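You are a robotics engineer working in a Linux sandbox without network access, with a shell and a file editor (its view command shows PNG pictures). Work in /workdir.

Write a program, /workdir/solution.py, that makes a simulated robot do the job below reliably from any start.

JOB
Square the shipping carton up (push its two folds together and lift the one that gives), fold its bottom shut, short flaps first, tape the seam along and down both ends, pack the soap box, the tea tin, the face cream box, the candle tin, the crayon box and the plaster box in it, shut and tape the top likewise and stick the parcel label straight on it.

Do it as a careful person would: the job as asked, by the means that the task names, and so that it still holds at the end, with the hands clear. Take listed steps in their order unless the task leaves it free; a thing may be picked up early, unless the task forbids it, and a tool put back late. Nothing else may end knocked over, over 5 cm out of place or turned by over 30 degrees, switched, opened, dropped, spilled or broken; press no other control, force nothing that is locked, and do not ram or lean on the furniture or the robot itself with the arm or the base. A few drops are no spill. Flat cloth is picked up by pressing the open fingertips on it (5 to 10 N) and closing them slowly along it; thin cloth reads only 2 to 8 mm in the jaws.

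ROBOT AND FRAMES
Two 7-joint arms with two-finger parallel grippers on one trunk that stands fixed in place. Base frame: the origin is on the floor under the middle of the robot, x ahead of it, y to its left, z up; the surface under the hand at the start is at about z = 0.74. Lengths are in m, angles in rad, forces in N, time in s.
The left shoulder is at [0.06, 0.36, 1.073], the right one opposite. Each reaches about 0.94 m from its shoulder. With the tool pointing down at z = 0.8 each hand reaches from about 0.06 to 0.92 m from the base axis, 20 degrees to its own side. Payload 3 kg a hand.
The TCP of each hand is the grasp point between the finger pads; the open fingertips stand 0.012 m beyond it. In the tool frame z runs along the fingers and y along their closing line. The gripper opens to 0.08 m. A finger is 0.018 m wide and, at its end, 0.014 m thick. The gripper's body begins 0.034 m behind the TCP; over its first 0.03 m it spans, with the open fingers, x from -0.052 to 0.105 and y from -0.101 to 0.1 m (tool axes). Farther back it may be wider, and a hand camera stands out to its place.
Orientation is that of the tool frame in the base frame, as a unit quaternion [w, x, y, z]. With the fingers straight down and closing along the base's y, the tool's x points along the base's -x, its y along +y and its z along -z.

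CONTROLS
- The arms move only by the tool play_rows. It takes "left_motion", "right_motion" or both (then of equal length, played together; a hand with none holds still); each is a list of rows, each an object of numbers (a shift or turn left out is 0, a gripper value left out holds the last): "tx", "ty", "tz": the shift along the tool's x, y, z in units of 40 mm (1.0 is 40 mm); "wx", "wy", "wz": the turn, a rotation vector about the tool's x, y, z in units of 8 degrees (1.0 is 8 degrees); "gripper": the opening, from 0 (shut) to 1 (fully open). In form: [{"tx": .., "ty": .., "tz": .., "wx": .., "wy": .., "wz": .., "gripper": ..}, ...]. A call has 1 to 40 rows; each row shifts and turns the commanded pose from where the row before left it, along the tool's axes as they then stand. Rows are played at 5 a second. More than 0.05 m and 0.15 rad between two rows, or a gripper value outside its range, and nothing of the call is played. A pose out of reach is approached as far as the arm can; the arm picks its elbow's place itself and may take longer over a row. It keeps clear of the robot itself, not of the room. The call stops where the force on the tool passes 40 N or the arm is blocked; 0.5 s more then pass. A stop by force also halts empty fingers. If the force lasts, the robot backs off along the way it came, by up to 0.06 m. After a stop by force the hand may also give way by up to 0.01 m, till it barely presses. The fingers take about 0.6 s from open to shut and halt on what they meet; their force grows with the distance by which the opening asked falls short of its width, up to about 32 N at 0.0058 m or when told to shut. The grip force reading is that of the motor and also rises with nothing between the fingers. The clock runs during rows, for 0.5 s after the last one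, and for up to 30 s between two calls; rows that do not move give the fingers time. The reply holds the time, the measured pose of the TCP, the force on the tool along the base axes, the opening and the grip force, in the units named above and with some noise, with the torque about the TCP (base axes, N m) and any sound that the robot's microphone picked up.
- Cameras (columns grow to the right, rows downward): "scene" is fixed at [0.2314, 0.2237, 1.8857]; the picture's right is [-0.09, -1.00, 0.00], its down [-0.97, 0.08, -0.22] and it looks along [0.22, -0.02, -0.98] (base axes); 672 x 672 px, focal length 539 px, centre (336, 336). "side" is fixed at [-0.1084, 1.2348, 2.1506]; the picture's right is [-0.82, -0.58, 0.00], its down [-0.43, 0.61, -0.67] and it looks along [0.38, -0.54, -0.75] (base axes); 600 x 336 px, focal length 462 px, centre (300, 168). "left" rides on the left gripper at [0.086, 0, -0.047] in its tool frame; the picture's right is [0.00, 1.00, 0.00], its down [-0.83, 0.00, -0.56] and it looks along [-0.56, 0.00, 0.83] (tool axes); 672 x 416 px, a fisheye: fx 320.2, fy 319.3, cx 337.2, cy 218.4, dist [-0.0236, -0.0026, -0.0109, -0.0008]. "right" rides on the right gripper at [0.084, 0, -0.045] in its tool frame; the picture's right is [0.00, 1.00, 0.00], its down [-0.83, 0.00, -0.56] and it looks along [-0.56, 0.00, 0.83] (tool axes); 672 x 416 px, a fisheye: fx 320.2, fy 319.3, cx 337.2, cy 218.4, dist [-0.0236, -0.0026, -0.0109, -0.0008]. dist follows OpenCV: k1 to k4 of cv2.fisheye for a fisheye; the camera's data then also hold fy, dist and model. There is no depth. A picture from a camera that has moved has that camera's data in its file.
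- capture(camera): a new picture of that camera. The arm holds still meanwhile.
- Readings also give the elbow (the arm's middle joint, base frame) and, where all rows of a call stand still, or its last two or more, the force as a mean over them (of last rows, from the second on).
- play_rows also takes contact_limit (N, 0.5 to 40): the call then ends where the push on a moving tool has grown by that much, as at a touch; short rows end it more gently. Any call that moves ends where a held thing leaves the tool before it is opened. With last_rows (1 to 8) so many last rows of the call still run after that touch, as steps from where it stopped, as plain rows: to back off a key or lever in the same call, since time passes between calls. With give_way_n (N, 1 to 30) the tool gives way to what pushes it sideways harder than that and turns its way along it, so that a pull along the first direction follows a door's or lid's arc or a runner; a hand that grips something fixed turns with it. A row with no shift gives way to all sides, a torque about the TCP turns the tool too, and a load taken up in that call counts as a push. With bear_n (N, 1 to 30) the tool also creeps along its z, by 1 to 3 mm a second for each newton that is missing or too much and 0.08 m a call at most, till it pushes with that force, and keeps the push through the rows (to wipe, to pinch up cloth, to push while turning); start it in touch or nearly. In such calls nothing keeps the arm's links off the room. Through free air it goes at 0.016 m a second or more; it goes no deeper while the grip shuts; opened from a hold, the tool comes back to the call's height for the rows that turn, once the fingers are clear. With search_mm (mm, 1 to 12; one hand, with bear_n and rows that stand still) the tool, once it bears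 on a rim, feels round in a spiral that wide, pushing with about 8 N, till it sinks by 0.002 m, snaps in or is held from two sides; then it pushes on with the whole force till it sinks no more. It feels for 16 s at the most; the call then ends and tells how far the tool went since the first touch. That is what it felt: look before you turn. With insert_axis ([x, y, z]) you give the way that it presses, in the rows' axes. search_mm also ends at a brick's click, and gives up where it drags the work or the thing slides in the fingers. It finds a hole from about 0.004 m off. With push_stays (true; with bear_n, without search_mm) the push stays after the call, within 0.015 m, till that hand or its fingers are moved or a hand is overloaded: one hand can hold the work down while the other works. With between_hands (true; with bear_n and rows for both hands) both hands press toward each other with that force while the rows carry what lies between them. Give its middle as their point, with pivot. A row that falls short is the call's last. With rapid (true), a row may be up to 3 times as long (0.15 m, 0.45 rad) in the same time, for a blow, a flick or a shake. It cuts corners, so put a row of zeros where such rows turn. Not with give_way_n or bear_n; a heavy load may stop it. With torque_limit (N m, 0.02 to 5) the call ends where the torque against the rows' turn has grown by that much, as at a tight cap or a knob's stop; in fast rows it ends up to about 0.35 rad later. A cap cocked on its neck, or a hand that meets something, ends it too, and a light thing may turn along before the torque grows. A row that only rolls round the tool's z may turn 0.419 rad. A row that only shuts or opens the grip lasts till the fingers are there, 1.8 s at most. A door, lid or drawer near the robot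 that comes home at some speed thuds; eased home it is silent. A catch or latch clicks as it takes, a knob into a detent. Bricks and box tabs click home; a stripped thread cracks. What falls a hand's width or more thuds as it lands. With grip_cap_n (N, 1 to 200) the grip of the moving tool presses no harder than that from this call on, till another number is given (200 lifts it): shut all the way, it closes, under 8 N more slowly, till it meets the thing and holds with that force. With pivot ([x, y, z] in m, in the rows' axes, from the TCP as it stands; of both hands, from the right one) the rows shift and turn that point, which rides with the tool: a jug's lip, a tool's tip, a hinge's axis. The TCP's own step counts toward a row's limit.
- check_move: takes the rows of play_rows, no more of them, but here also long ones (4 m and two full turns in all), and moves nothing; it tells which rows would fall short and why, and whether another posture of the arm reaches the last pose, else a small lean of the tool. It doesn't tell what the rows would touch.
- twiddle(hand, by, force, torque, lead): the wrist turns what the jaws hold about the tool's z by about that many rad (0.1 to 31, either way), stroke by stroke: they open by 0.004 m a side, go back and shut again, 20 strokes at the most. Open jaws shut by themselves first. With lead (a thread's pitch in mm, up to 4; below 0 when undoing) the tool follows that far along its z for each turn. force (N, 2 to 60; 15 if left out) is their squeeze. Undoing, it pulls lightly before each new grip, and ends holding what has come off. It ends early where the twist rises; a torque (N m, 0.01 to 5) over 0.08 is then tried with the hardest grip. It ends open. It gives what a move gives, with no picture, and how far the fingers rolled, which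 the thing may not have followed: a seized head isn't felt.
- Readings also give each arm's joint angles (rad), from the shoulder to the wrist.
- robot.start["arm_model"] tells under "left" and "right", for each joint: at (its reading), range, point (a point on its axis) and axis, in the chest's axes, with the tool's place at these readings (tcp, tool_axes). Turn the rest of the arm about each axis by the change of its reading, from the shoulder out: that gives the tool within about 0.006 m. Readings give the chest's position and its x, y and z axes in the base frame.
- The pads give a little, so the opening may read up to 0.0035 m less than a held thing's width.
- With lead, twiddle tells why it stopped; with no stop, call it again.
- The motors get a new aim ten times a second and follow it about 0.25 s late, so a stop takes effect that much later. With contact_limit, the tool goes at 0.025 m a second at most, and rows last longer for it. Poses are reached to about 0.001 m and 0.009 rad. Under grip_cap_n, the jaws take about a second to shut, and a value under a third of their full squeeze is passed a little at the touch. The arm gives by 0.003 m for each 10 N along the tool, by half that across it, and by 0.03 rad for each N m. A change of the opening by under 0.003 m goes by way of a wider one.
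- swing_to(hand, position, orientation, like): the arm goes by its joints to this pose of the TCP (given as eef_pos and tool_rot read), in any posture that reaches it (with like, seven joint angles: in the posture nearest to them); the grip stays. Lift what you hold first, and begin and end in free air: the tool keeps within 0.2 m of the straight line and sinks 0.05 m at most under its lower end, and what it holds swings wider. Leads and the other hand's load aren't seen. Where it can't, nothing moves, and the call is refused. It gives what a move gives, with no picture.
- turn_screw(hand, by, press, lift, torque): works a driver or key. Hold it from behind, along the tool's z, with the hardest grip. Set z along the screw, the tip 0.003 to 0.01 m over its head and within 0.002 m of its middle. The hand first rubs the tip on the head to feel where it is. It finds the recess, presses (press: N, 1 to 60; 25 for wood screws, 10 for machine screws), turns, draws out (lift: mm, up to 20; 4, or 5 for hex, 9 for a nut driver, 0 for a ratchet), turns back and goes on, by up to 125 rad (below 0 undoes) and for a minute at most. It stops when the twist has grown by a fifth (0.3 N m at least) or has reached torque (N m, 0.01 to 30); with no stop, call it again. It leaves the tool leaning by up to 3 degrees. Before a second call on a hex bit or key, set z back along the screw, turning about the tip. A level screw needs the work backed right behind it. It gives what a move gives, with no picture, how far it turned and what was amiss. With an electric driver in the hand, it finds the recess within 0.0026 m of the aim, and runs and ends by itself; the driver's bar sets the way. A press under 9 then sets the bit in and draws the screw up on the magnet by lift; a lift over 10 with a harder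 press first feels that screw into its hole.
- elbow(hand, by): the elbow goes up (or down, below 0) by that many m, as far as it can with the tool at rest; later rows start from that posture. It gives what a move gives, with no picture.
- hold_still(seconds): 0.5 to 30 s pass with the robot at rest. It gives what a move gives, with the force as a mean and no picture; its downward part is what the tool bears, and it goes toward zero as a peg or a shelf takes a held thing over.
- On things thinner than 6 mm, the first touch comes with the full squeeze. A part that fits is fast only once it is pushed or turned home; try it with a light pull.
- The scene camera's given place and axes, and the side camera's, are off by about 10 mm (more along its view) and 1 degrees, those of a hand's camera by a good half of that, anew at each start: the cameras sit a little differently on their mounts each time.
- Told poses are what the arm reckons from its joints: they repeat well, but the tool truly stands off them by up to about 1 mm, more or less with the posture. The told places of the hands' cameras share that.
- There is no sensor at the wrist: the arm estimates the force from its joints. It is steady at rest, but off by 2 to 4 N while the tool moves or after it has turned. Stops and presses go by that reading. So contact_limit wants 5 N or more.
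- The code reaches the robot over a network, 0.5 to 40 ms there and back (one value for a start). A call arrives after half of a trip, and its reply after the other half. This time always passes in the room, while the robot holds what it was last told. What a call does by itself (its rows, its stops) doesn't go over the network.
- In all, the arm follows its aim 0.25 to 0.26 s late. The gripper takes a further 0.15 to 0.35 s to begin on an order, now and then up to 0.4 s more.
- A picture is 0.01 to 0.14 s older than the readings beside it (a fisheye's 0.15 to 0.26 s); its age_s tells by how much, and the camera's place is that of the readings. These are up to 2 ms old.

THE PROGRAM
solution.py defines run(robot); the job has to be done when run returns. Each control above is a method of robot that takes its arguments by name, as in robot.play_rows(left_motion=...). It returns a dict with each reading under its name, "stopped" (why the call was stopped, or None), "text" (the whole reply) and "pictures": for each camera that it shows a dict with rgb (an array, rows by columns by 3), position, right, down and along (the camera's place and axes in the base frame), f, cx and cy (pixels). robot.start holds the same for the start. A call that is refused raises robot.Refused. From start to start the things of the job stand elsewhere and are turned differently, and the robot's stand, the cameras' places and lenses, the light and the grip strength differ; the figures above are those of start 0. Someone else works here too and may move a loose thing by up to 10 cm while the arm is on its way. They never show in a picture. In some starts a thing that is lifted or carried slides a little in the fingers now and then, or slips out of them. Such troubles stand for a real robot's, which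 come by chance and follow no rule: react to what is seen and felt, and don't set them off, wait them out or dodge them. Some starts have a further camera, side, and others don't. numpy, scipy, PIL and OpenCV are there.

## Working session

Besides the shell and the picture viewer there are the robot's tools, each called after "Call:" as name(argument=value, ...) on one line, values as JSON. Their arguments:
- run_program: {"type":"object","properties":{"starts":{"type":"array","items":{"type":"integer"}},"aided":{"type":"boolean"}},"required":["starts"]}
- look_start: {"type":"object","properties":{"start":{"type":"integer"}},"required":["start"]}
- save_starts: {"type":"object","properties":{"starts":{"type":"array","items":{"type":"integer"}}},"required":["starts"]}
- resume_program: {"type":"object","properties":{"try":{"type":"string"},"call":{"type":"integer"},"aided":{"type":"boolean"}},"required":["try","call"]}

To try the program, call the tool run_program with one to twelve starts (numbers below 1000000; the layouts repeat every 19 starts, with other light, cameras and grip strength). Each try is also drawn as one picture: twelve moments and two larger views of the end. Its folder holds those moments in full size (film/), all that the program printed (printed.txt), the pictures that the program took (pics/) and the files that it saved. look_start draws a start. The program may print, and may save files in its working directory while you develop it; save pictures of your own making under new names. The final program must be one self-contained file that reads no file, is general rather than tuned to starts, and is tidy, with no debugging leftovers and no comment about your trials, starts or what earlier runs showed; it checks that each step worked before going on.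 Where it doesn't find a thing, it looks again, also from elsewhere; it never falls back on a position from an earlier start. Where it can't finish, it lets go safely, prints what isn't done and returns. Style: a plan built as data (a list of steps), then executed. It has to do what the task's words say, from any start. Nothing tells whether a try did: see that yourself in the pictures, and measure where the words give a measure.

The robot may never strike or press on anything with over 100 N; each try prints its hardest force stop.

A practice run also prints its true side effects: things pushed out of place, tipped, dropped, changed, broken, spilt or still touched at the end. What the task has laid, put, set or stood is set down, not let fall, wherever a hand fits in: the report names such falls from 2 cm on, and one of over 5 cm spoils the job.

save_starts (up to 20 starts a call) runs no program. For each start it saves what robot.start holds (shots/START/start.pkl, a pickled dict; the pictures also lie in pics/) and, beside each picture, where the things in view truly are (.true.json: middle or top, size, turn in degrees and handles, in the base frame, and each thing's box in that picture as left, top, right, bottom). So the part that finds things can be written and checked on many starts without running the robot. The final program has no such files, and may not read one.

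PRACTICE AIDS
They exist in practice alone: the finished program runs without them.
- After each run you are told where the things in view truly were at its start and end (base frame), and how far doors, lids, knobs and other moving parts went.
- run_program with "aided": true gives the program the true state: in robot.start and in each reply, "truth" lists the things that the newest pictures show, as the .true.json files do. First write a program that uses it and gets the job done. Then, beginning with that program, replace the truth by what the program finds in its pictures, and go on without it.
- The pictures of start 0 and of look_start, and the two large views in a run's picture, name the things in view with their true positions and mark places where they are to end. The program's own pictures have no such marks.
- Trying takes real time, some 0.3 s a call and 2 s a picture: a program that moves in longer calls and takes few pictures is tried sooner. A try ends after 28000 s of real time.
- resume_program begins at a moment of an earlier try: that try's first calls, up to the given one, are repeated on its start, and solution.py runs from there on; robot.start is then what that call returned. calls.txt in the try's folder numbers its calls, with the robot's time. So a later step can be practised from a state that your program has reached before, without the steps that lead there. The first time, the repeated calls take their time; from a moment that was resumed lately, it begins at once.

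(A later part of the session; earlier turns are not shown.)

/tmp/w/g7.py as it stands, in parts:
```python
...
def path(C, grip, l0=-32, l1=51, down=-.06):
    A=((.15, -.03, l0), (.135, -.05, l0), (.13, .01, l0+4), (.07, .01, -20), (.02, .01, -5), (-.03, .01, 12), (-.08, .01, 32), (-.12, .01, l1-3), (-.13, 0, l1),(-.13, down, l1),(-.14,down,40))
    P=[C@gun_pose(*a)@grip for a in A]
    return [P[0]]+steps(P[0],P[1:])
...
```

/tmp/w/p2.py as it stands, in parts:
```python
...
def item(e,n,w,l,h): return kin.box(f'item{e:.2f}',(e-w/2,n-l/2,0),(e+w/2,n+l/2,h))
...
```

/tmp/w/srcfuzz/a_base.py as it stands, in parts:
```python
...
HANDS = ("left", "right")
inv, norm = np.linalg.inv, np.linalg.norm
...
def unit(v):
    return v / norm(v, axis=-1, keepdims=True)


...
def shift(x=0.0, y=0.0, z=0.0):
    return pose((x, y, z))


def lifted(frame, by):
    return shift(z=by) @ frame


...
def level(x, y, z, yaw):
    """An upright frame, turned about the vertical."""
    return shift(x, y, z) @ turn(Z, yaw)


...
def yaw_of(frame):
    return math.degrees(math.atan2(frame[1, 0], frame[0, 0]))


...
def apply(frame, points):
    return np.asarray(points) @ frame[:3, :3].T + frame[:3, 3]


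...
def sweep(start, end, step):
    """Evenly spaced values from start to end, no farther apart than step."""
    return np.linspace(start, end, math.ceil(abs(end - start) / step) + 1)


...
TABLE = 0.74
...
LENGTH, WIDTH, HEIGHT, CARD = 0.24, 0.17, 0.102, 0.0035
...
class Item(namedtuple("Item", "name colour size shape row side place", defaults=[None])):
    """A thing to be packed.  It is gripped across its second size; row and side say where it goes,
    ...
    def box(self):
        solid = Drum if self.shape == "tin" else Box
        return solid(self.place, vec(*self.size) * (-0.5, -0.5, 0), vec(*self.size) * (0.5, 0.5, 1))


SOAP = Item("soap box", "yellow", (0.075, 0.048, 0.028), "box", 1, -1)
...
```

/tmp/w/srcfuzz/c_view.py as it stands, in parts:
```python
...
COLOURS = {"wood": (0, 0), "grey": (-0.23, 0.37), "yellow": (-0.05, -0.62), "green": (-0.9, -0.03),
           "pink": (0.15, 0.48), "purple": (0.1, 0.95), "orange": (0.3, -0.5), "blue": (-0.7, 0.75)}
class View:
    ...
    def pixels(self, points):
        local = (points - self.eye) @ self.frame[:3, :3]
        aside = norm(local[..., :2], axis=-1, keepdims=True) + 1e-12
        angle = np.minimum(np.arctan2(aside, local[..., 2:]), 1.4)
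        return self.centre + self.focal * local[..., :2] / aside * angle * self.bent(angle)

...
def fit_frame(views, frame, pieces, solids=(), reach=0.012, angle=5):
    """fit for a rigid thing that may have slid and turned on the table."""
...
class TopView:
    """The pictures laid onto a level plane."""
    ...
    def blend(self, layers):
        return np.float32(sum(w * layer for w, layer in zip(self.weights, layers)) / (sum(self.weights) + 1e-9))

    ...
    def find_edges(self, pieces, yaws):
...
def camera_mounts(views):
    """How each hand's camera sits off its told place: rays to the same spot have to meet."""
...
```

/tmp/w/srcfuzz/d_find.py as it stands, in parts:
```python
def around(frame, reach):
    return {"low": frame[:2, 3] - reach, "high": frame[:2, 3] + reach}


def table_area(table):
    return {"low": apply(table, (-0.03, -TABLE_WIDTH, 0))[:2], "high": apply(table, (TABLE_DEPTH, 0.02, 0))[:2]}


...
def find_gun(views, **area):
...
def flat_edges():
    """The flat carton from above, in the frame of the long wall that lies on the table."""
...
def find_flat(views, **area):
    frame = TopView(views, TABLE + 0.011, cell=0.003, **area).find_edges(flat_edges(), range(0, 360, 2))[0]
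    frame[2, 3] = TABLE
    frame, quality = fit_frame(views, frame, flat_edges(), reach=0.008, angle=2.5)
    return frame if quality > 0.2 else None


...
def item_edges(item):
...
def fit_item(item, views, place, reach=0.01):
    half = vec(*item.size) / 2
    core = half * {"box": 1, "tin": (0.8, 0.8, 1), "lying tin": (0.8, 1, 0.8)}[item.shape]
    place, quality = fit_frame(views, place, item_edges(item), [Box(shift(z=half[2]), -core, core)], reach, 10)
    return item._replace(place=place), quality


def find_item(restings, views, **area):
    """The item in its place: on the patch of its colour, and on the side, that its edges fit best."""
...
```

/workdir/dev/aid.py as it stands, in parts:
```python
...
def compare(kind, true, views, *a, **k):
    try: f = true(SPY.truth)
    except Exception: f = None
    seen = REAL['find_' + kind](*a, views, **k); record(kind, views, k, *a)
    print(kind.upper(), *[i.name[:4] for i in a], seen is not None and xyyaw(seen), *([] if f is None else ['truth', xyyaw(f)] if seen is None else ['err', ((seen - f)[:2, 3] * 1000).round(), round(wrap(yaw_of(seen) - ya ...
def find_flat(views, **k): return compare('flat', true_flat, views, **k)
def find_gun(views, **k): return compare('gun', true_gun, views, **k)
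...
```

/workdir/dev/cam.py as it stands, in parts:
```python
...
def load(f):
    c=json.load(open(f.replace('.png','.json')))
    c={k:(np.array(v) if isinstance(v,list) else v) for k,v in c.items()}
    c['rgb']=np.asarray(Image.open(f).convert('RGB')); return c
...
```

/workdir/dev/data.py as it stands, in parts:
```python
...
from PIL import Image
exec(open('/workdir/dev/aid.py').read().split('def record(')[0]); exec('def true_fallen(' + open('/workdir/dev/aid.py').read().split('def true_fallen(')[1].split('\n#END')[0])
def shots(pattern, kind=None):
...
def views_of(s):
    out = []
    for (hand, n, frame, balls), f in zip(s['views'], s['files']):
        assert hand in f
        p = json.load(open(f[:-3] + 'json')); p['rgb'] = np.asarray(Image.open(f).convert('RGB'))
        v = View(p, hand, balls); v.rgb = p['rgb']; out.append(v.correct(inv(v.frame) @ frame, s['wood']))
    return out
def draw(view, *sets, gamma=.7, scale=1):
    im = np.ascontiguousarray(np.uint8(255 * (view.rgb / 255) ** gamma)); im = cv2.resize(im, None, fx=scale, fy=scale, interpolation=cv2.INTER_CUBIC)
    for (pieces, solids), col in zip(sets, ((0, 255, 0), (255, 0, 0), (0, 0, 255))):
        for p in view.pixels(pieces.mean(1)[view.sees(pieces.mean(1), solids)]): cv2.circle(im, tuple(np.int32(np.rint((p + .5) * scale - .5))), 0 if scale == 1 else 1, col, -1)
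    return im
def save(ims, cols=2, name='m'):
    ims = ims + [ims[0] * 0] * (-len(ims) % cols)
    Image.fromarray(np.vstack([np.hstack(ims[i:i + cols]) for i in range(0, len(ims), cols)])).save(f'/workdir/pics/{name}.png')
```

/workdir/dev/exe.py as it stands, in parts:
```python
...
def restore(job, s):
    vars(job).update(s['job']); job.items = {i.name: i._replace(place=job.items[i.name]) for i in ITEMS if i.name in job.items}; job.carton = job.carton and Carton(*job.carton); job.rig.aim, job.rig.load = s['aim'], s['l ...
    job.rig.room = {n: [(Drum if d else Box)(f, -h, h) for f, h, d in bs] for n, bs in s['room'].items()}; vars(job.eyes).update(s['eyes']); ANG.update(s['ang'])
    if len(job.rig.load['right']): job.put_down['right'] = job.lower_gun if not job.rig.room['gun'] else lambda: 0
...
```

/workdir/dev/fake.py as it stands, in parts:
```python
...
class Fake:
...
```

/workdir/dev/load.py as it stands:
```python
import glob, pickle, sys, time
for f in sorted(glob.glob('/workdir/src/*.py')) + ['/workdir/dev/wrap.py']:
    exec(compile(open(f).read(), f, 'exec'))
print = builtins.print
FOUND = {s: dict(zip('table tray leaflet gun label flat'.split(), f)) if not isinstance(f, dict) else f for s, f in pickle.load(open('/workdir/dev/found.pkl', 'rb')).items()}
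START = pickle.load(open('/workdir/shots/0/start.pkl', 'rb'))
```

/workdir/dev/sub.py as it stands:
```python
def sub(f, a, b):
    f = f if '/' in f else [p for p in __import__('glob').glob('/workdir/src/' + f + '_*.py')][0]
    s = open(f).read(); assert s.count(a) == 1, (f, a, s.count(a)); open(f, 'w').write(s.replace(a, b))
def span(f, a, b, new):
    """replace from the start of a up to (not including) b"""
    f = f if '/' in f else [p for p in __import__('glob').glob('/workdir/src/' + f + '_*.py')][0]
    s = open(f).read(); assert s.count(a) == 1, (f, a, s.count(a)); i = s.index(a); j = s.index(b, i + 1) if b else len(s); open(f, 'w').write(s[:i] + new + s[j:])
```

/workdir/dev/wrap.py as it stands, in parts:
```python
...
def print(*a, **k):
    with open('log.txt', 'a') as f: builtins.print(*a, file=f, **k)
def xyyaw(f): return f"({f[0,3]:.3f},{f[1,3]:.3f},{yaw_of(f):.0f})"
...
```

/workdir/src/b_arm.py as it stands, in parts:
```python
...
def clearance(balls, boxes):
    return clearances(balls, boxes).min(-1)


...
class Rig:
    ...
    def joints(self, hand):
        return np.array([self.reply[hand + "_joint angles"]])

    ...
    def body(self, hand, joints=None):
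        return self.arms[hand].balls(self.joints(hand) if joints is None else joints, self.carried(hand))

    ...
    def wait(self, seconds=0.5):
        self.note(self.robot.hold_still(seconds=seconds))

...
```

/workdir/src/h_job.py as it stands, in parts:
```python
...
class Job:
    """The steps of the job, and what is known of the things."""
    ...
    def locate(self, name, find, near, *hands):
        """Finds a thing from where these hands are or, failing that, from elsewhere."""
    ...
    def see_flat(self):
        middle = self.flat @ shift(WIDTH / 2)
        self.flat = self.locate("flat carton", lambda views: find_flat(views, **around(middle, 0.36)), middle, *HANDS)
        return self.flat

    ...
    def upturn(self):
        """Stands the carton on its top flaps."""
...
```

```bash
cd /workdir; free -m; cat /sys/fs/cgroup/memory.max /sys/fs/cgroup/memory.peak /sys/fs/cgroup/memory.events 2>/dev/null; for s in 57 63; do grep "^== " runs/071_start$s/log.txt | tail -2; tail -2 runs/071_start$s/log.txt | cut -c1-200; cat runs/071_start$s/printed.txt; done; sed -n 1,95p src/c_view.py; sed -n 119,292p src/c_view.py
```

```text
               total        used        free      shared  buff/cache   available
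Mem:            3984         375        3551          13         292        3609
Swap:              0           0           0
== 0 find the things (call 0, cpu 1, 12:38)
ITEM cray (0.649,0.520,4) err [ 1. -1.  0.] 1
ITEM plas (0.749,0.529,8) err [ 2. -1.  0.] -1
== 0 find the things (call 0, cpu 0, 12:38)
ITEM cand (0.497,0.405,-15) err [-1. -0.  0.] 0
ITEM cray (0.577,0.466,35) err [-0. -0.  0.] -1


# ---------------------------------------------------------------------------- sight

# Colours as log(red / green) and log(blue / green), less the same for the table's wood.
COLOURS = {"wood": (0, 0), "grey": (-0.23, 0.37), "yellow": (-0.05, -0.62), "green": (-0.9, -0.03),
           "pink": (0.15, 0.48), "purple": (0.1, 0.95), "orange": (0.3, -0.5), "blue": (-0.7, 0.75)}


class View:
    """One picture of a hand's fisheye camera."""

    def __init__(self, picture, hand, robot_balls):
        self.hand, self.lens = hand, picture
        self.told = self.frame = pose(picture["position"]) @ axes(vec(*picture["along"]), vec(*picture["right"]))
        self.centre, self.focal = vec(picture["cx"], picture["cy"]), vec(picture["f"], picture["fy"])
        self.light = np.log(picture["rgb"].astype("f4") + 8)
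        rows, columns = self.light.shape[:2]
        pixels = np.stack(np.meshgrid(np.arange(2, columns, 4), np.arange(2, rows, 4)), -1)
        rays, clear = self.rays(pixels), norm(pixels - self.centre, axis=-1) < 330
        for ball in robot_balls:
            way = ball[:3] - self.eye
            if norm(way) > ball[3] + 0.02:
                clear &= rays @ way < math.sqrt(way @ way - ball[3] ** 2)
        clear[[0, -1]] = False
        self.clear = cv2.resize(clear.astype("f4"), (columns, rows), interpolation=cv2.INTER_NEAREST)
        smooth = cv2.GaussianBlur(self.light, (0, 0), 0.9)
        self.slopes = [cv2.Sobel(smooth, -1, 1 - k, k) / 8 for k in (0, 1)]
        self.masks = {}

    @property
    def eye(self):
        return self.frame[:3, 3]

    def correct(self, mount, wood):
        """Allows for how the camera sits on its mount, and sorts the pixels by colour."""
        self.frame = self.told @ mount
        light = cv2.GaussianBlur(self.light, (0, 0), 0.8) - wood
        tint, shade = light[..., ::2] - light[..., 1:2], light.mean(-1)
        nearest = np.argmin([((tint - colour) ** 2).sum(-1) for colour in COLOURS.values()], axis=0)
        masks = {name: nearest == k for k, name in enumerate(COLOURS)}
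        sample = (self.clear > 0) & (masks["wood"] | (masks["wood"].mean() < 0.03))
        shade -= np.median(shade[sample])
        masks["white"], masks["dark"] = masks["grey"] & (shade > 0.15), masks["grey"] & (shade <= 0.15)
        self.masks = {name: mask.astype("f4") for name, mask in masks.items()}
        return self

    def bent(self, angle):
        return 1 + sum(k * angle ** (2 * n + 2) for n, k in enumerate(self.lens["dist"]))

    def pixels(self, points):
        local = (points - self.eye) @ self.frame[:3, :3]
        aside = norm(local[..., :2], axis=-1, keepdims=True) + 1e-12
        angle = np.minimum(np.arctan2(aside, local[..., 2:]), 1.4)
        return self.centre + self.focal * local[..., :2] / aside * angle * self.bent(angle)

    def rays(self, pixels):
        aside = (pixels - self.centre) / self.focal + 1e-9
        angle = seen = norm(aside, axis=-1, keepdims=True)
        for _ in range(6):
            angle = np.minimum(seen / self.bent(angle), 1.4)
        return np.concatenate([aside / seen * np.sin(angle), np.cos(angle)], -1) @ self.frame[:3, :3].T

    def sees(self, points, solids=()):
        seen = sample(self.clear, self.pixels(points)) > 0.9
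        for solid in solids:
            seen &= solid.entry(self.eye, points) >= 1
        return seen

    def depths(self, solids):
        """For each pixel, how far off the first of these solids is; 0 if there is none to be seen."""
        rays = self.rays(np.dstack(np.indices(self.clear.shape)[::-1])[1::2, 1::2])
        depths = np.nan_to_num(np.min([solid.entry(self.eye, self.eye + rays) for solid in solids], axis=0), posinf=0)
        return cv2.resize(np.float32(depths), self.clear.shape[::-1], interpolation=cv2.INTER_NEAREST) * self.clear

    def edge(self, pixels, normals):
        """From 0 to 1, how clearly an edge with the row's normal runs through each pixel."""
        right, down = (sample(slope, pixels) for slope in self.slopes)
        a, b = normals.T[:, :, None, None]
        step = np.maximum(norm(a * right + b * down, axis=-1) - 2 * norm(b * right - a * down, axis=-1), 0)
        return step / (step + 0.04)

    def across(self, pieces):
        """Where the pieces of an edge lie in the picture, and their normals there."""
        ends = self.pixels(pieces)
        return ends.mean(1), unit(ends[:, 1] - ends[:, 0])[:, ::-1] * (-1, 1)

    def along(self, pieces):
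        """How clearly an edge runs along each piece, within a pixel."""
        if not len(pieces):
            return []
        pixels, normals = self.across(pieces)
        return self.edge(pixels[:, None] + normals[:, None] * [[-1], [0], [1]], normals).max(1)


def fit(views, model, values, spans, rounds=(1, 0.35, 0.12, 0.04)):
    """Lays a model's edges on the pictures' edges; returns the values and how well they lie.

    model(*values) gives the pieces of its edges and the solids that may hide them.
    """
    values, spans = vec(*values), vec(*spans)
    ticks = np.linspace(-1, 1, {1: 41, 2: 21, 3: 13, 4: 7}[len(values)])
    grid, middle, quality = np.array(list(itertools.product(ticks, repeat=len(values)))), 60, 0.0
    for share in rounds:
        pieces, solids = model(*values)
        nudged = [model(*(values + nudge))[0].mean(1) for nudge in np.diag(spans * share / 100)]
        score, count = np.zeros(len(grid)), 0
        for view in views:
            seen = view.sees(pieces.mean(1), solids)
            if not seen.any():
                continue
            pixels, normals = view.pixels(pieces[seen].mean(1)), view.across(pieces[seen])[1]
            rates = np.array([100 * ((view.pixels(n[seen]) - pixels) * normals).sum(1) for n in nudged])
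            reach = np.abs(rates).sum(0) + 1e-6
            offsets = reach[:, None, None] * np.linspace(-1, 1, 2 * middle + 1)[:, None]
            edges = view.edge(pixels[:, None] + normals[:, None] * offsets, normals)
            edges = maximum_filter1d(edges, 2 * (middle // len(ticks) // 2) + 1, axis=1)
            index = np.rint(middle * (1 + grid @ rates / reach)).astype(int)
            score += edges[np.arange(len(edges)), index].sum(1)
            count += len(edges)
        if count:
            values, quality = values + grid[score.argmax()] * spans * share, score.max() / count
    return values, quality


def quality_of(fitted):
    return fitted[1]


def fit_frame(views, frame, pieces, solids=(), reach=0.012, angle=5):
    """fit for a rigid thing that may have slid and turned on the table."""
    def model(x, y, yaw):
        placed = level(x, y, frame[2, 3], yaw)
        return apply(placed, pieces), [Box(placed @ s.frame, -s.half, s.half) for s in solids]

    (x, y, yaw), quality = fit(views, model, (*frame[:2, 3], yaw_of(frame)), (reach, reach, angle))
    return level(x, y, frame[2, 3], yaw), quality


class TopView:
    """The pictures laid onto a level plane."""

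    def __init__(self, views, z, low=(0.1, -0.75), high=(1.1, 0.85), cell=0.004):
        self.views, self.z, self.cell = views, z, cell
        self.xs, self.ys = (np.arange(a, b, cell) for a, b in zip(low, high))
        self.points = np.stack(np.broadcast_arrays(self.xs, self.ys[:, None], z), -1)
        self.pixels = [view.pixels(self.points) for view in views]
        self.weights = [(sample(view.clear, pixels) > 0.9) / norm(self.points - view.eye, axis=-1) ** 6
                        for view, pixels in zip(views, self.pixels)]

    def blend(self, layers):
        return np.float32(sum(w * layer for w, layer in zip(self.weights, layers)) / (sum(self.weights) + 1e-9))

    def colour(self, name):
        return self.blend(sample(view.masks[name], pixels) for view, pixels in zip(self.views, self.pixels))

    def strokes(self):
        """The edges amid wood and card, as the cosine and sine of twice their normals' angle."""
        layers = []
        for view, pixels in zip(self.views, self.pixels):
            shade = cv2.GaussianBlur(sample(view.light.mean(-1), pixels), (0, 0), 0.7)
            slope = (cv2.Sobel(shade, -1, 1, 0) + 1j * cv2.Sobel(shade, -1, 0, 1)) / 8
            layers.append(slope ** 2 / (np.abs(slope) ** 2 + 0.02 ** 2))
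        parts = [self.blend(part(layer) for layer in layers) for part in (np.real, np.imag)]
        brown = cv2.erode(cv2.dilate(np.uint8(self.colour("wood") > 0.6), np.ones((5, 5))), np.ones((11, 11)))
        return [brown * (part - cv2.GaussianBlur(part, (0, 0), 5)) for part in parts]

    def search(self, layers, kernels, yaws):
        """The frame at which kernels(yaw) agree best with the layers, and how well."""
        best = (None, -np.inf)
        for yaw in yaws:
            score = sum(cv2.filter2D(layer, -1, kernel, borderType=cv2.BORDER_CONSTANT)
                        for layer, kernel in zip(layers, kernels(yaw)))
            row, column = np.unravel_index(score.argmax(), score.shape)
            if score[row, column] > best[1]:
                best = level(self.xs[column], self.ys[row], self.z, yaw), score[row, column]
        return best

    def find_patches(self, patches, yaws):
        """Searches for a pattern of (colour, weight, polygon); it scores each colour's share."""
        size = int(max(norm(shape[:, :2], axis=1).max() for _, _, shape in patches) / self.cell) + 2
        names = sorted({name for name, _, _ in patches})

        def kernels(yaw):
            drawn = {name: np.zeros((2 * size + 1,) * 2, "f4") for name in names}
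            for name, weight, shape in patches:
                corners = np.int32(16 * (apply(turn(Z, yaw), shape)[:, :2] / self.cell + size))
                patch = cv2.fillPoly(np.zeros_like(drawn[name]), [corners], 1, shift=4)
                drawn[name] += weight * patch / patch.sum()
            return drawn.values()

        return self.search([self.colour(name) for name in names], kernels, yaws)

    def find_edges(self, pieces, yaws):
        size = int(norm(pieces[..., :2], axis=-1).max() / self.cell) + 3

        def kernels(yaw):
            turned = apply(turn(Z, yaw), pieces)
            columns, rows = np.rint(turned.mean(1)[:, :2] / self.cell + size).astype(int).T
            along = unit(turned[:, 1] - turned[:, 0])
            drawn = np.zeros((2 * size + 1,) * 2, "c8")
            drawn[rows, columns] = -(along[:, 0] + 1j * along[:, 1]) ** 2 / len(pieces)
            return [cv2.GaussianBlur(part.copy(), (0, 0), 0.6) for part in (drawn.real, drawn.imag)]

        return self.search(self.strokes(), kernels, yaws)


class Space:
    """The colours in the space before known solids, as several views show them."""

    def __init__(self, views, solids):
        self.views, self.depths = views, [view.depths(solids) for view in views]

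    def colour(self, name, points):
        """In what share of the views that see them the points have this colour."""
        coloured, seen = 0, 1
        for view, depths in zip(self.views, self.depths):
            pixels = view.pixels(points)
            shows = sample(depths, pixels) > 0.95 * norm(points - view.eye, axis=-1)
            coloured, seen = coloured + shows * sample(view.masks[name], pixels), seen + shows
        return coloured / seen


def wood_colour(views):
    light = np.concatenate([view.light[view.clear > 0][::7] for view in views])
    warmth = light[:, 0] - light[:, 2]
    return np.median(light[warmth > np.percentile(warmth, 85) - 0.2], axis=0)


def camera_mounts(views):
    """How each hand's camera sits off its told place: rays to the same spot have to meet."""
    top, spots = TopView(views, TABLE + 0.04, (0.2, -0.65), (1.05, 0.8), 0.0012), []
    for view, pixels in zip(views, top.pixels):
        shade = cv2.normalize(np.exp(view.light.mean(-1) / 2), None, 0, 255, cv2.NORM_MINMAX)
        clear = sample(cv2.erode(view.clear, np.ones((13, 13))), pixels)
        keys, looks = cv2.SIFT_create(1500, contrastThreshold=0.02).detectAndCompute(
            np.uint8(sample(shade, pixels)), np.uint8(clear))
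        points = sample(np.float32(top.points), np.array([key.pt for key in keys]) - 0.25)
        spots.append((unit(points - view.eye) @ view.frame[:3, :3], looks))
    pairs = np.unique([(i, j, *spots[i][0][best.queryIdx], *spots[j][0][best.trainIdx])
                       for i, j in itertools.combinations(range(len(views)), 2)
                       for best, second in cv2.BFMatcher().knnMatch(spots[i][1], spots[j][1], k=2)
                       if best.distance < 0.72 * second.distance], axis=0)

    def mounts(values):
        return {hand: pose(v[:3], Rotation.from_rotvec(v[3:]).as_matrix())
                for hand, v in zip(HANDS, values.reshape(2, 6))}

    def meeting(values, pairs):
        """By how many pixels each pair of rays miss each other, and at what height."""
        mount = mounts(values)
        frames = np.array([view.told @ mount[view.hand] for view in views])
        one, two = frames[pairs[:, :2].astype(int).T]
        a = np.einsum("nij,nj->ni", one[:, :3, :3], pairs[:, 2:5])
        b = np.einsum("nij,nj->ni", two[:, :3, :3], pairs[:, 5:])
        base, normal = two[:, :3, 3] - one[:, :3, 3], np.cross(a, b)
        far_a, far_b = ((np.cross(base, ray) * normal).sum(1) / (normal ** 2).sum(1) for ray in (b, a))
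        miss = views[0].focal[0] * (base * unit(normal)).sum(1) / np.hypot(far_a, far_b)
        return miss, one[:, 2, 3] + far_a * a[:, 2]

    values, usual = np.zeros(12), np.tile([0.006] * 3 + [0.008] * 3, 2)
    miss, height = meeting(values, pairs)
    pairs = pairs[(np.abs(miss) < 20) & (height > TABLE - 0.06) & (height < TABLE + 0.3)]
    if len(pairs) < 60:
        raise Trouble("the pictures show too little to set the hands' cameras by")
    for leeway in (4, 1, 0.4):
        values = least_squares(lambda v: np.r_[meeting(v, pairs)[0], 0.4 * v / usual], values,
                               loss="cauchy", f_scale=leeway, x_scale=usual).x
    return mounts(values)
```

```bash
cd /workdir; grep -n "masks" src/*.py | grep -v "^src/c_view.py:4[0-9]"; grep -n "def find_flat" -B22 -A22 src/d_find.py; cat > /tmp/mem.py <<'E'
exec(open('/workdir/dev/data.py').read())
import resource
rss=lambda: resource.getrusage(0).ru_maxrss//1024
s=next(shots('071_start68')); print(rss()); t=time.process_time()
views=views_of(s); print(rss(), time.process_time()-t)
for v in views: v.frame=v.told
m=camera_mounts(views); print(rss(), time.process_time()-t, m['left'][:3,3])
area=table_area(FOUND[11]['table']); print(xyyaw(find_flat(views,**area)), xyyaw(find_gun(views,**area)), rss(), time.process_time()-t)
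print(xyyaw(find_item([SOAP],views,**area).place), rss(), time.process_time()-t)
E
python3 /tmp/mem.py
```

```text
src/c_view.py:29:        self.masks = {}
src/c_view.py:178:        return self.blend(sample(view.masks[name], pixels) for view, pixels in zip(self.views, self.pixels))
src/c_view.py:243:            coloured, seen = coloured + shows * sample(view.masks[name], pixels), seen + shows
118-    frame, score = TopView(views, z, **area).find_patches(
119-        [(colour, 2, paper), (colour, -1.7, surroundings), *feeder], range(-90, 90, 6))
120-    edges = outline(paper, 0.003)
121-    if raised:
122-        edges = edges[edges[:, 0, 0] > -0.008]
123-        frame = fit_frame(views, frame, edges, reach=0.016, angle=15)[0]
124-    frame, quality = fit_frame(views, frame, edges, reach=0.008)
125-    return frame if score > least and quality > 0.3 else None
126-
127-
128-def flat_edges():
129-    """The flat carton from above, in the frame of the long wall that lies on the table."""
130-    left, joint, right = -LENGTH / 2, WIDTH - LENGTH / 2, WIDTH + LENGTH / 2
131-    pieces = []
132-    for flaps, a, b, z in ((SHORT, left, joint, 0.007), (LONG, joint, right, FLAT_TOP)):
133-        crease = HEIGHT / 2 + flaps.height
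134-        edge = crease + flaps.length
135-        pieces += [line((a, y, z), (b, y, FLAT_TOP)) for y in (-edge, -crease, crease, edge)]
136-        pieces += [line((a, -edge, z), (a, edge, z)), line((b, -edge, FLAT_TOP), (b, edge, FLAT_TOP))]
137-    return np.concatenate(pieces)
138-
139-
140:def find_flat(views, **area):
141-    frame = TopView(views, TABLE + 0.011, cell=0.003, **area).find_edges(flat_edges(), range(0, 360, 2))[0]
142-    frame[2, 3] = TABLE
143-    frame, quality = fit_frame(views, frame, flat_edges(), reach=0.008, angle=2.5)
144-    return frame if quality > 0.2 else None
145-
146-
147-def flap_edges(panel, step, crease, end):
148-    """A flap's two sides and, if asked for, its crease and its free end."""
149-    frame, half, length = panel
150-    faces = [oblong(-half, 0, half, length, z) for z in ((-CARD / 2, CARD / 2) if step < 0.02 else (0,))]
151-    return np.concatenate([apply(frame @ turn(X, 90), line(corners[k - 1], corners[k], step))
152-                           for corners in faces for k, shows in enumerate((True, crease, True, end)) if shows])
153-
154-
155-def carton_edges(carton, step):
156-    """The flaps' outlines and the walls' corners; a crease shows only once it is bent."""
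157-    panels = list(carton.panels())
158-    flaps = zip(panels[1::3] + panels[2::3], [*carton.upper, *carton.lower], [carton.taped] * 4 + [False] * 4)
159-    return np.concatenate([flap_edges(panel, step, abs(angle) > 15, not taped) for panel, angle, taped in flaps]
160-                          + [apply(frame, line((x, 0, 0), (x, 0, length), step))
161-                             for frame, half, length in panels[::3] for x in (-half, half)])
162-
102
384 0.924906229
755 4.146937829 [ 0.0011 -0.0028 -0.0042]
(0.618,0.263,-90) (0.481,-0.113,-2) 755 8.564285308
(0.746,0.682,68) 755 9.603003837000001
```

```bash
cd /workdir; cat > /tmp/e.py <<'E'
exec(open('/workdir/dev/sub.py').read())
sub('c','''        masks = {name: nearest == k for k, name in enumerate(COLOURS)}
        sample = (self.clear > 0) & (masks["wood"] | (masks["wood"].mean() < 0.03))
        shade -= np.median(shade[sample])
''','''        self.masks = masks = {name: nearest == k for k, name in enumerate(COLOURS)}
        shade -= np.median(shade[(self.clear > 0) & (masks["wood"] | (masks["wood"].mean() < 0.03))])
''')
sub('c','''        self.masks = {name: mask.astype("f4") for name, mask in masks.items()}
        return self
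''','''        return self

    def colour(self, name, pixels):
        return sample(np.float32(self.masks[name]), pixels)
''')
sub('c','self.blend(sample(view.masks[name], pixels) for','self.blend(view.colour(name, pixels) for')
sub('c','shows * sample(view.masks[name], pixels)','shows * view.colour(name, pixels)')
sub('c','''        self.pixels = [view.pixels(self.points) for view in views]
        self.weights = [(sample(view.clear, pixels) > 0.9) / norm(self.points - view.eye, axis=-1) ** 6
''','''        self.pixels = [np.float32(view.pixels(self.points)) for view in views]
        self.weights = [np.float32((sample(view.clear, pixels) > 0.9) / norm(self.points - view.eye, axis=-1) ** 6)
''')
span('c','def camera_mounts','    pairs = np.unique','''def landmarks(view):
    """The rays, in the camera's axes, to spots on the table that other views may know again, and their looks."""
    top = TopView([view], TABLE + 0.04, (0.2, -0.65), (1.05, 0.8), 0.0012)
    shade = cv2.normalize(np.exp(view.light.mean(-1) / 2), None, 0, 255, cv2.NORM_MINMAX)
    keys, looks = cv2.SIFT_create(1500, contrastThreshold=0.02).detectAndCompute(
        *(np.uint8(sample(image, top.pixels[0])) for image in (shade, cv2.erode(view.clear, np.ones((13, 13))))))
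    points = sample(np.float32(top.points), np.array([key.pt for key in keys]) - 0.25)
    return unit(points - view.eye) @ view.frame[:3, :3], looks


def camera_mounts(views):
    """How each hand's camera sits off its told place: rays to the same spot have to meet."""
    spots = [landmarks(view) for view in views]
''')
sub('d','''def find_flat(views, **area):
    frame = TopView(views, TABLE + 0.011, cell=0.003, **area).find_edges(flat_edges(), range(0, 360, 2))[0]''','''def find_flat(views, yaws=range(0, 360, 2), **area):
    frame = TopView(views, TABLE + 0.011, cell=0.003, **area).find_edges(flat_edges(), yaws)[0]''')
sub('h','''        middle = self.flat @ shift(WIDTH / 2)
        self.flat = self.locate("flat carton", lambda views: find_flat(views, **around(middle, 0.36)), middle, *HANDS)
''','''        middle, yaws = self.flat @ shift(WIDTH / 2), yaw_of(self.flat) + sweep(-90, 90, 2)
        self.flat = self.locate("flat carton", lambda views: find_flat(views, yaws, **around(middle, 0.36)),
                                middle, *HANDS)
''')
sub('/workdir/dev/aid.py',"def find_flat(views, **k): return compare('flat', true_flat, views, **k)","def find_flat(views, yaws=range(0, 360, 2), **k): return compare('flat', true_flat, views, yaws=yaws, **k)")
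E
python3 /tmp/e.py; python3 /tmp/mem.py; cat > /tmp/fl.py <<'E'
exec(open('/workdir/dev/data.py').read())
for s in shots(sys.argv[1],'flat'):
    views=views_of(s); area={k:v for k,v in s['args'][0].items() if k!='yaws'}
    top=TopView(views, TABLE + 0.011, cell=0.003, **area); f,a=top.find_edges(flat_edges(), range(-120,20,2)); g,b=top.find_edges(flat_edges(), [yaw_of(f)+180+d for d in (-2,0,2)])
    q=[fit_frame(views, level(*h[:2,3],TABLE,yaw_of(h)), flat_edges(), reach=0.008, angle=2.5)[1] for h in (f,g)]
    print(s['name'],xyyaw(f),f'{a:.3f} {b/a:.2f} | {q[0]:.2f} {q[1]/q[0]:.2f}',flush=True)
E
export OMP_NUM_THREADS=1; python3 /tmp/fl.py '071_*' > /tmp/o1 & python3 /tmp/fl.py '070_*' > /tmp/o2; wait; cat /tmp/o1 /tmp/o2 | awk '{printf "%s %s %s %s %s; ", $1,$5,$6,$8,$9} NR%3==0{print ""}'
```

```text
102
312 0.7534720890000001
482 3.498708679 [ 0.0011 -0.0028 -0.0042]
(0.618,0.263,-90) (0.481,-0.113,-2) 482 7.327387558
(0.746,0.682,68) 482 8.261609908
071_55:0 0.240 0.73 0.40 0.60; 071_55:9 0.224 0.81 0.41 0.81; 071_55:10 0.271 0.71 0.41 0.77; 
071_57:0 0.275 0.79 0.45 0.58; 071_58:0 0.263 0.78 0.45 0.61; 071_58:9 0.237 0.76 0.42 0.51; 
071_58:10 0.282 0.86 0.39 0.56; 071_59:0 0.258 0.77 0.40 0.60; 071_59:9 0.249 0.73 0.36 0.51; 
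071_59:10 0.301 0.79 0.38 0.58; 071_60:0 0.243 0.70 0.35 0.62; 071_60:9 0.210 0.78 0.35 0.73; 
071_60:10 0.243 0.79 0.39 0.54; 071_63:0 0.259 0.77 0.41 0.59; 071_64:0 0.247 0.82 0.41 0.58; 
071_64:9 0.248 0.69 0.39 0.48; 071_64:10 0.246 0.83 0.44 0.56; 071_67:0 0.247 0.83 0.38 0.59; 
071_67:9 0.256 0.73 0.37 0.48; 071_67:10 0.301 0.76 0.38 0.54; 071_68:0 0.230 0.79 0.43 0.60; 
071_68:9 0.222 0.95 0.40 0.73; 070_54:0 0.260 0.80 0.44 0.60; 070_54:9 0.263 0.78 0.44 0.59; 
070_54:18 0.265 0.77 0.44 0.61; 070_54:27 0.250 0.70 0.39 0.52; 070_54:28 0.264 0.78 0.36 0.57; 
070_55:0 0.246 0.70 0.41 0.60; 070_55:9 0.256 0.70 0.41 0.78; 070_55:10 0.257 0.75 0.37 0.56; 
070_56:0 0.237 0.86 0.43 0.72; 070_56:9 0.260 0.62 0.35 0.75; 070_56:10 0.264 0.65 0.34 0.77; 
070_56:11 0.267 0.66 0.33 0.79; 070_56:12 0.264 0.63 0.35 0.76; 070_56:13 0.299 0.72 0.42 0.58; 
070_68:0 0.226 0.79 0.43 0.60; 070_68:9 0.237 0.86 0.41 0.74; 070_68:10 0.275 0.77 0.41 0.53; 
070_69:0 0.215 0.82 0.40 0.59; 070_69:9 0.218 0.88 0.34 0.59; 070_69:10 0.258 0.73 0.37 0.62; 
070_70:0 0.228 0.79 0.39 0.63; 070_70:9 0.283 0.86 0.38 0.56; 070_70:10 0.252 0.83 0.37 0.54; 
070_71:0 0.242 0.76 0.37 0.62; 070_71:9 0.240 0.79 0.37 0.67; 070_71:10 0.260 0.73 0.39 0.51; 
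070_72:0 0.270 0.83 0.42 0.58; 070_72:9 0.259 0.79 0.40 0.51; 070_72:10 0.281 0.78 0.39 0.59; 
```

```bash
cd /workdir; cat > /tmp/e.py <<'E'
exec(open('/workdir/dev/sub.py').read())
span('d','def find_flat','def flap_edges','''def find_flat(views, yaws=(-75, 105), **area):
    """The flat carton, turned by less than a right angle from one of these yaws."""
    top, edges = TopView(views, TABLE + 0.011, cell=0.003, **area), flat_edges()
    frames = [lifted(top.find_edges(edges, yaw + sweep(-90, 90, 2))[0], TABLE - top.z) for yaw in yaws]
    frame, quality = max((fit_frame(views, frame, edges, reach=0.008, angle=2.5) for frame in frames), key=quality_of)
    return frame if quality > 0.2 else None


''')
sub('h','yaw_of(self.flat) + sweep(-90, 90, 2)','[yaw_of(self.flat)]')
sub('/workdir/dev/aid.py',"yaws=range(0, 360, 2)","yaws=(-75, 105)")
E
python3 /tmp/e.py; dev/sum 071_start5[589] | cut -c1-170;  dev/sum 071_start6[047] | cut -c1-170; dev/lg 071_start59 3 4 | cut -c1-170 | sed -n 12,32p; dev/lg 071_start59 18 18 | grep -B2 -A1 "^FINGERS\|^ITEM" | cut -c1-150
```

```text
--- 071_start55
0: LABEL (.672,-.431,6) err [-3. 1.] 0
3: CARTON (.532,.104,-83) sk -0 [0 0 0 0] moved [27. 0.] err [-1. -0.] 0 0 0
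13: TAPE [] 0000233444444444 999999999999 9888888878610000
33: TAPE [] 3333333334444455 999999999989 9877777778888877
34: LABEL (.673,-.433,5) err [-2. -1.] 0
35: LABEL (.555,-.014,-6) err [-6. 2.] 0
38: CARTON (.571,.020,-4) sk 0 [90 90 90 90] moved [17. 2.] err [-1. -3.] 1 1 0
38: LABEL (.559,-.019,-6) err [-2. -2.] -1
H I .83 .47 .91 .41 .65 .69 F 1q.58 0q.50 0q.68 1q.52 0q.71 1q.72
--- 071_start58
0: LABEL (.495,-.324,-1) err [1. 1.] 0
3: WAY right .40 0
3: CARTON (.403,.190,-98) sk 0 [0 0 0 0] moved [25. 0.] err [-0. 1.] 0 0 0
13: TAPE [] 0000389999999999 999999999999 8888878777740000
33: TAPE [] 3333222223334445 999999988888 9987687878788878
34: LABEL (.495,-.325,-1) err [1. 0.] 0
35: LABEL (.394,.109,14) err [-5. -0.] 0
38: LABEL (.395,.109,15) err [0. 2.] 0
H I .82 .00 .42 1.02 .44 .74 .70 F 0q.69 8q.13 1q.51 0q.69 1q.43 0q.74 1q.74
--- 071_start59
0: LABEL (.624,-.525,2) err [-1. -1.] 0
3: CARTON (.552,-.003,-94) sk -1 [0 0 0 0] moved [26. 0.] err [-1. -0.] 0 0 0
4: #52 swin t=106.8 R(.568,-.125,.921) F(0,-0,4) o29.4 | lw=94 C=604,-4,742,-94,0 STOP stopped (right hand) at 40 N
13: TAPE [] 0000244444444444 999999999999 7877787777750000
33: TAPE [] 7777544444444455 999999999889 8888877789889888
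34: LABEL (.625,-.524,2) err [0. 0.] 0
35: LABEL (.527,-.020,-4) err [-7. 2.] 0
38: CARTON (.549,.014,-3) sk -3 [90 90 90 90] moved [17. 2.] err [-3. -1.] 1 -2 0
38: LABEL (.540,-.025,-2) err [-2. 0.] 0
H I .00 .00 .86 .45 .98 .44 .70 .71 F 23q.24 14q.40 1q.33 0q.63 0q.72 0q.60 0q.78 1q.76
--- 071_start60
0: LABEL (.690,-.481,10) err [-1. 0.] 0
3: CARTON (.519,.029,-80) sk -1 [0 0 0 0] moved [26. 0.] err [-1. -1.] 0 -1 0
13: TAPE [] 0000023333333333 999999999998 5887877778740000
14: CARTON (.556,-.016,7) sk -1 [0 0 0 0] moved [57. 7.] err [-2. 1.] 0 0 1
24: WAY right .59 0
33: TAPE [] 3333333334444444 999999999987 8888878789887888
34: LABEL (.689,-.482,10) err [-2. -1.] 0
35: LABEL (.555,-.010,-7) err [-7. 1.] 0
38: LABEL (.555,-.011,-7) err [-1. -0.] 0
H I .82 .47 1.08 .44 .65 .70 F 1q.54 1q.50 0q.68 0q.70 0q.61 0q.64
--- 071_start64
0: LABEL (.610,-.374,-11) err [-0. -0.] 1
3: WAY right .40 0
3: CARTON (.417,.138,-84) sk -0 [0 0 0 0] moved [25. 0.] err [-1. 1.] 0 0 0
13: TAPE [] 0000134555666667 998889999998 8877787787860000
33: TAPE [] 1111101112222233 988999999988 8888788888888887
34: LABEL (.610,-.375,-12) err [ 0. -1.] 0
35: LABEL (.428,.093,11) err [-6. 0.] 0
38: LABEL (.429,.093,11) err [-1. 1.] 0
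H I .81 .45 .93 .44 .81 .68 F 1q.80 1q.57 1q.69 0q.55 1q.81 1q.66
--- 071_start67
0: LABEL (.575,-.428,1) err [-0. -2.] 0
3: #46 play2 t=93.5 R(.517,.099,.884) F(1,3,0) o79.4 | C=515,61,742,-89,0 STOP stopped in row 2 (right hand): the force on the tool changed by as much as was asked; the c
13: TAPE [] 0000123344444455 999999999999 8888898888620000
33: TAPE [] 2222222333333344 989999999888 9887788889888787
34: LABEL (.575,-.427,1) err [-0. -1.] 0
34: #516 play1 t=981.8 R(.534,-.428,.840) F(-2,1,-2) o.2 | parcel@r=1,29,38 STOP stopped in row 1 (right hand) at 40 N
35: LABEL (.436,.056,9) err [-7. -2.] 2
38: LABEL (.435,.055,8) err [-0. -2.] 1
H I .00 .82 .45 .98 .44 .71 .72 F 8q.34 2q.75 1q.52 0q.72 1q.52 1q.70 1q.61
 #43 play2 t=78.8 R(.602,.018,.873) F(-0,-5,10) o80.0 | lw=135 C=606,-6,742,-94,0 
 #45 play13 t=87.2 R(.591,-.115,.981) F(3,1,1) o79.7 | lw=90 C=604,-7,742,-94,0 
 #46 play8 t=90.0 L(.496,.106,1.067) F(1,-2,-1) o30.1 R(.496,-.169,1.067) F(3,0,-1) o79.7 | 
CARTON (.552,-.003,-94) sk -1 [0 0 0 0] moved [26. 0.] err [-1. -0.] 0 0 0
== 4 turn its bottom up (call 49,cpu 67,12:51)
WAY right .06 swings 1 [ .7 -.3 -.4 2.5 .1 .7 -.8] [-.9 .8 1. 2.5 -.5 -.3 -1.4]
 #50 play12 t=102.2 L(.613,.170,.872) F(1,-2,-1) o30.1 | 
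 #51 play1 t=104.3 R(.496,-.169,1.108) F(4,2,1) o29.8 | 
 #52 swin t=106.8 R(.568,-.125,.921) F(0,-0,4) o29.4 | lw=94 C=604,-4,742,-94,0 STOP stopped (right hand): the force on the tool passed its limit at 40 N
TROUBLE upturn:1871>tumble:1838
Trouble in the step 'turn its bottom up': stopped (right hand): the force on the tool passed its limit at 40 N
 #54 play1 t=108.4 L(.613,.171,.871) F(0,-1,-2) o40.0 | 
 #55 play1 t=109.8 R(.568,-.125,.920) F(4,-0,0) o39.7 | C=606,-4,742,-93,0 
 #56 play13 t=113.1 L(.612,.170,1.069) F(2,-2,-2) o40.0 R(.568,-.124,1.069) F(3,1,1) o39.7 | lw=90 
 #57 play7 t=116.1 L(.500,.132,1.066) F(2,-0,0) o40.0 R(.502,-.142,1.066) F(3,-0,-0) o39.7 | 
CARTON (.553,-.001,-93) sk -1 [0 0 0 0] moved [3. 1.] err [-2. -0.] 0 0 0
== 4 turn its bottom up (call 60,cpu 70,12:52)
 #61 play11 t=123.0 L(.610,.173,.871) F(2,-2,-3) o30.1 R(.594,-.181,.870) F(3,1,0) o29.8 | 
 #62 play2 t=125.0 L(.608,.146,.830) F(2,-2,-1) o30.1 R(.595,-.153,.830) F(2,-1,-2) o29.8 | 
 #63 play4 t=126.5 L(.609,.134,.831) F(3,15,1) o30.1 R(.596,-.141,.830) F(2,-17,1) o29.8 | 
 #64 play18 t=130.8 L(.544,.141,.898) F(1,21,-4) o30.1 R(.545,-.134,.898) F(3,-18,2) o29.8 | C=456,3,894,-90,91 
== 18 pack the soap box (call 193,cpu 109,13:01)
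 #194 play5 t=429.1 L(.481,.241,.853) F(-1,2,2) o62.1 R(.416,-.176,1.125) F(0,2,-0) o80.0 | 
ITEM soap (.482,.234,100) err [-1. 0. 0.] 0
 #197 play1 t=432.1 R(.416,-.176,1.125) F(1,1,-1) o80.0 | 
 #198 play1 t=433.1 L(.481,.242,.808) F(-0,1,3) o62.1 | soapb=489,250,758,99,0 
 #199 play1 t=435.0 L(.481,.243,.785) F(1,0,0) o62.1 | soapb=494,262,758,98,0 STOP stopped in row 1 (left hand): the force on the tool changed by as m
FINGERS 23 q.24
TROUBLE pack:2380>stow:2336
--
 #227 play11 t=475.8 L(.499,.371,1.160) F(0,0,3) o62.1 R(.520,-.230,1.120) F(1,0,-0) o80.0 | 
 #231 play14 t=481.4 L(.520,.251,1.161) F(-0,1,-0) o62.1 R(.451,-.150,1.160) F(-1,0,-0) o80.0 | 
ITEM soap (.492,.262,97) (.075,.048,.028) err [-2. -0. 0.] -1
 #235 play5 t=490.8 L(.466,.261,.933) F(1,0,1) o62.1 | 
 #238 play9 t=495.5 L(.484,.285,.932) F(-1,-0,-0) o62.1 | 
ITEM soap (.492,.262,98) (.075,.048,.028) err [-2. -0. 0.] 0
 #241 play5 t=499.4 R(.416,-.176,1.125) F(0,2,0) o80.0 | 
 #242 play3 t=500.7 L(.491,.270,.809) F(-1,-1,-1) o62.1 | 
 #243 play1 t=503.2 L(.492,.269,.764) F(0,-0,2) o62.1 | 
FINGERS 14 q.40
TROUBLE pack:2380>stow:2336
--
 #267 play11 t=537.5 L(.500,.370,1.161) F(1,0,5) o62.1 R(.520,-.230,1.119) F(1,1,0) o80.0 | 
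 #271 play14 t=543.2 L(.519,.250,1.162) F(0,1,2) o62.1 R(.450,-.150,1.160) F(0,1,0) o80.0 | 
ITEM soap (.492,.262,97) (.075,.048,.028) err [-2. 0. 0.] -1
 #275 play5 t=550.6 L(.467,.262,.933) F(0,-1,3) o62.1 | 
 #278 play9 t=554.6 L(.483,.286,.933) F(0,-0,2) o62.1 | 
ITEM soap (.492,.262,98) (.075,.048,.028) err [-2. -0. 0.] 0
 #281 play5 t=558.6 R(.417,-.177,1.125) F(2,0,0) o80.0 | 
 #282 play3 t=559.9 L(.491,.269,.809) F(1,-1,1) o62.1 | 
 #283 play1 t=562.4 L(.492,.269,.764) F(-1,1,1) o62.1 | 
FINGERS 1 q.33
 #286 play1 t=566.2 L(.492,.270,.764) F(-0,1,1) o47.7 | soapb@l=-7,0,7 teati@l=65,-13,-4 pickin@l=66,31,14 
```

```bash
cd /workdir; dev/lg 071_start60 14 14 | cut -c1-170 | tail -11; cat > /tmp/t.py <<'E'
exec(open('/workdir/dev/data.py').read())
sys.path.insert(0,'/workdir/dev'); from fake import Fake
exec(open('/workdir/dev/exe.py').read())
st=pickle.loads(pickle.load(open('/workdir/runs/071_start59/states.pkl','rb'))[4][2])
r=Fake(2); job=Job(r); r.q={h:st['joints'][h][0] for h in HANDS}; r.aim=dict(st['aim']); r.op=st['opening']; restore(job,st); job.rig.wait(); rig=job.rig
def swing(hand,posture):
    qs=np.linspace(rig.joints(hand)[0],posture,21); print(qs[0].round(2),qs[-1].round(2))
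    for q in qs[10:]: print(rig.arms[hand].frames(q[None])[0,7,:3,3].round(3), clearance(rig.body(hand,q[None])[0],rig.room['carton']).round(3))
    raise Trouble
rig.swing=swing
with suppress(Trouble): job.upturn()
ims=[]
for s in shots('071_start59','fingers'):
    if s['step']!=18: continue
    v=views_of(s)[0]; item=Item(*s['args'][0]); p=s['args'][1]; f,q=fit_item(item,[v],p,.02); print(q,fit_item(item,[v],p,.005)[1])
    ims.append(draw(v,(apply(p,item_edges(item)),[item.box()]),(apply(f.place,item_edges(item)),[f.box()])))
save(ims,3)
E
python3 /tmp/t.py
```

```text
 #164 play2 t=349.4 L(.606,.147,.882) F(-0,-2,2) o30.1 R(.607,-.082,.882) F(5,-2,-3) o29.9 | 
 #165 play4 t=351.4 L(.608,.136,.882) F(-1,17,2) o30.6 R(.610,-.070,.881) F(4,-21,0) o29.7 | C=580,119,864,-128,89 
 #166 play17 t=355.6 L(.568,.136,.843) F(-2,17,-0) o30.4 R(.568,-.070,.842) F(-0,-14,-2) o29.9 | C=586,119,813,-1,89 
 #167 play5 t=357.3 L(.567,.143,.822) F(-2,-0,-2) o30.1 R(.567,-.075,.822) F(-2,4,-3) o29.9 | C=585,122,792,-1,90 
 #168 play3 t=358.6 L(.568,.198,.892) F(-2,2,-3) o30.1 R(.567,-.130,.891) F(-1,2,-4) o29.9 | 
WAY left .03 swings 1 [-1.1 .8 1.2 2.6 .1 -.1 -2. ] [ .1 -.3 .2 2.5 .4 .7 -1. ]
 #169 play10 t=361.7 R(.503,-.104,1.055) F(1,0,-2) o29.9 | 
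 #170 play1 t=362.8 L(.567,.197,.932) F(-0,-0,-2) o30.1 | 
 #171 swin t=366.1 L(.503,.172,1.094) F(1,-1,-3) o30.1 | C=545,69,792,7,90 
 #172 play1 t=367.0 L(.503,.172,1.054) F(-1,-0,-2) o30.1 | 
CARTON (.556,-.016,7) sk -1 [0 0 0 0] moved [57. 7.] err [-2. 1.] 0 0 1
[ 0.72 -0.39 -0.34  2.45  0.1   0.8  -0.72] [-1.01  0.76  1.1   2.51 -0.52 -0.2  -1.37]
[ 0.558 -0.227  0.886] 0.055
[ 0.556 -0.226  0.868] 0.05
[ 0.555 -0.223  0.853] 0.047
[ 0.553 -0.217  0.842] 0.046
[ 0.553 -0.211  0.836] 0.043
[ 0.554 -0.204  0.835] 0.041
[ 0.557 -0.196  0.838] 0.039
[ 0.562 -0.189  0.848] 0.038
[ 0.569 -0.185  0.863] 0.04
[ 0.578 -0.183  0.885] 0.041
[ 0.589 -0.184  0.911] 0.043
0.23557686803699834 0.09732416962698746
0.3991341073564233 0.3020569354831853
0.32983785597487003 0.34356831758693024
```

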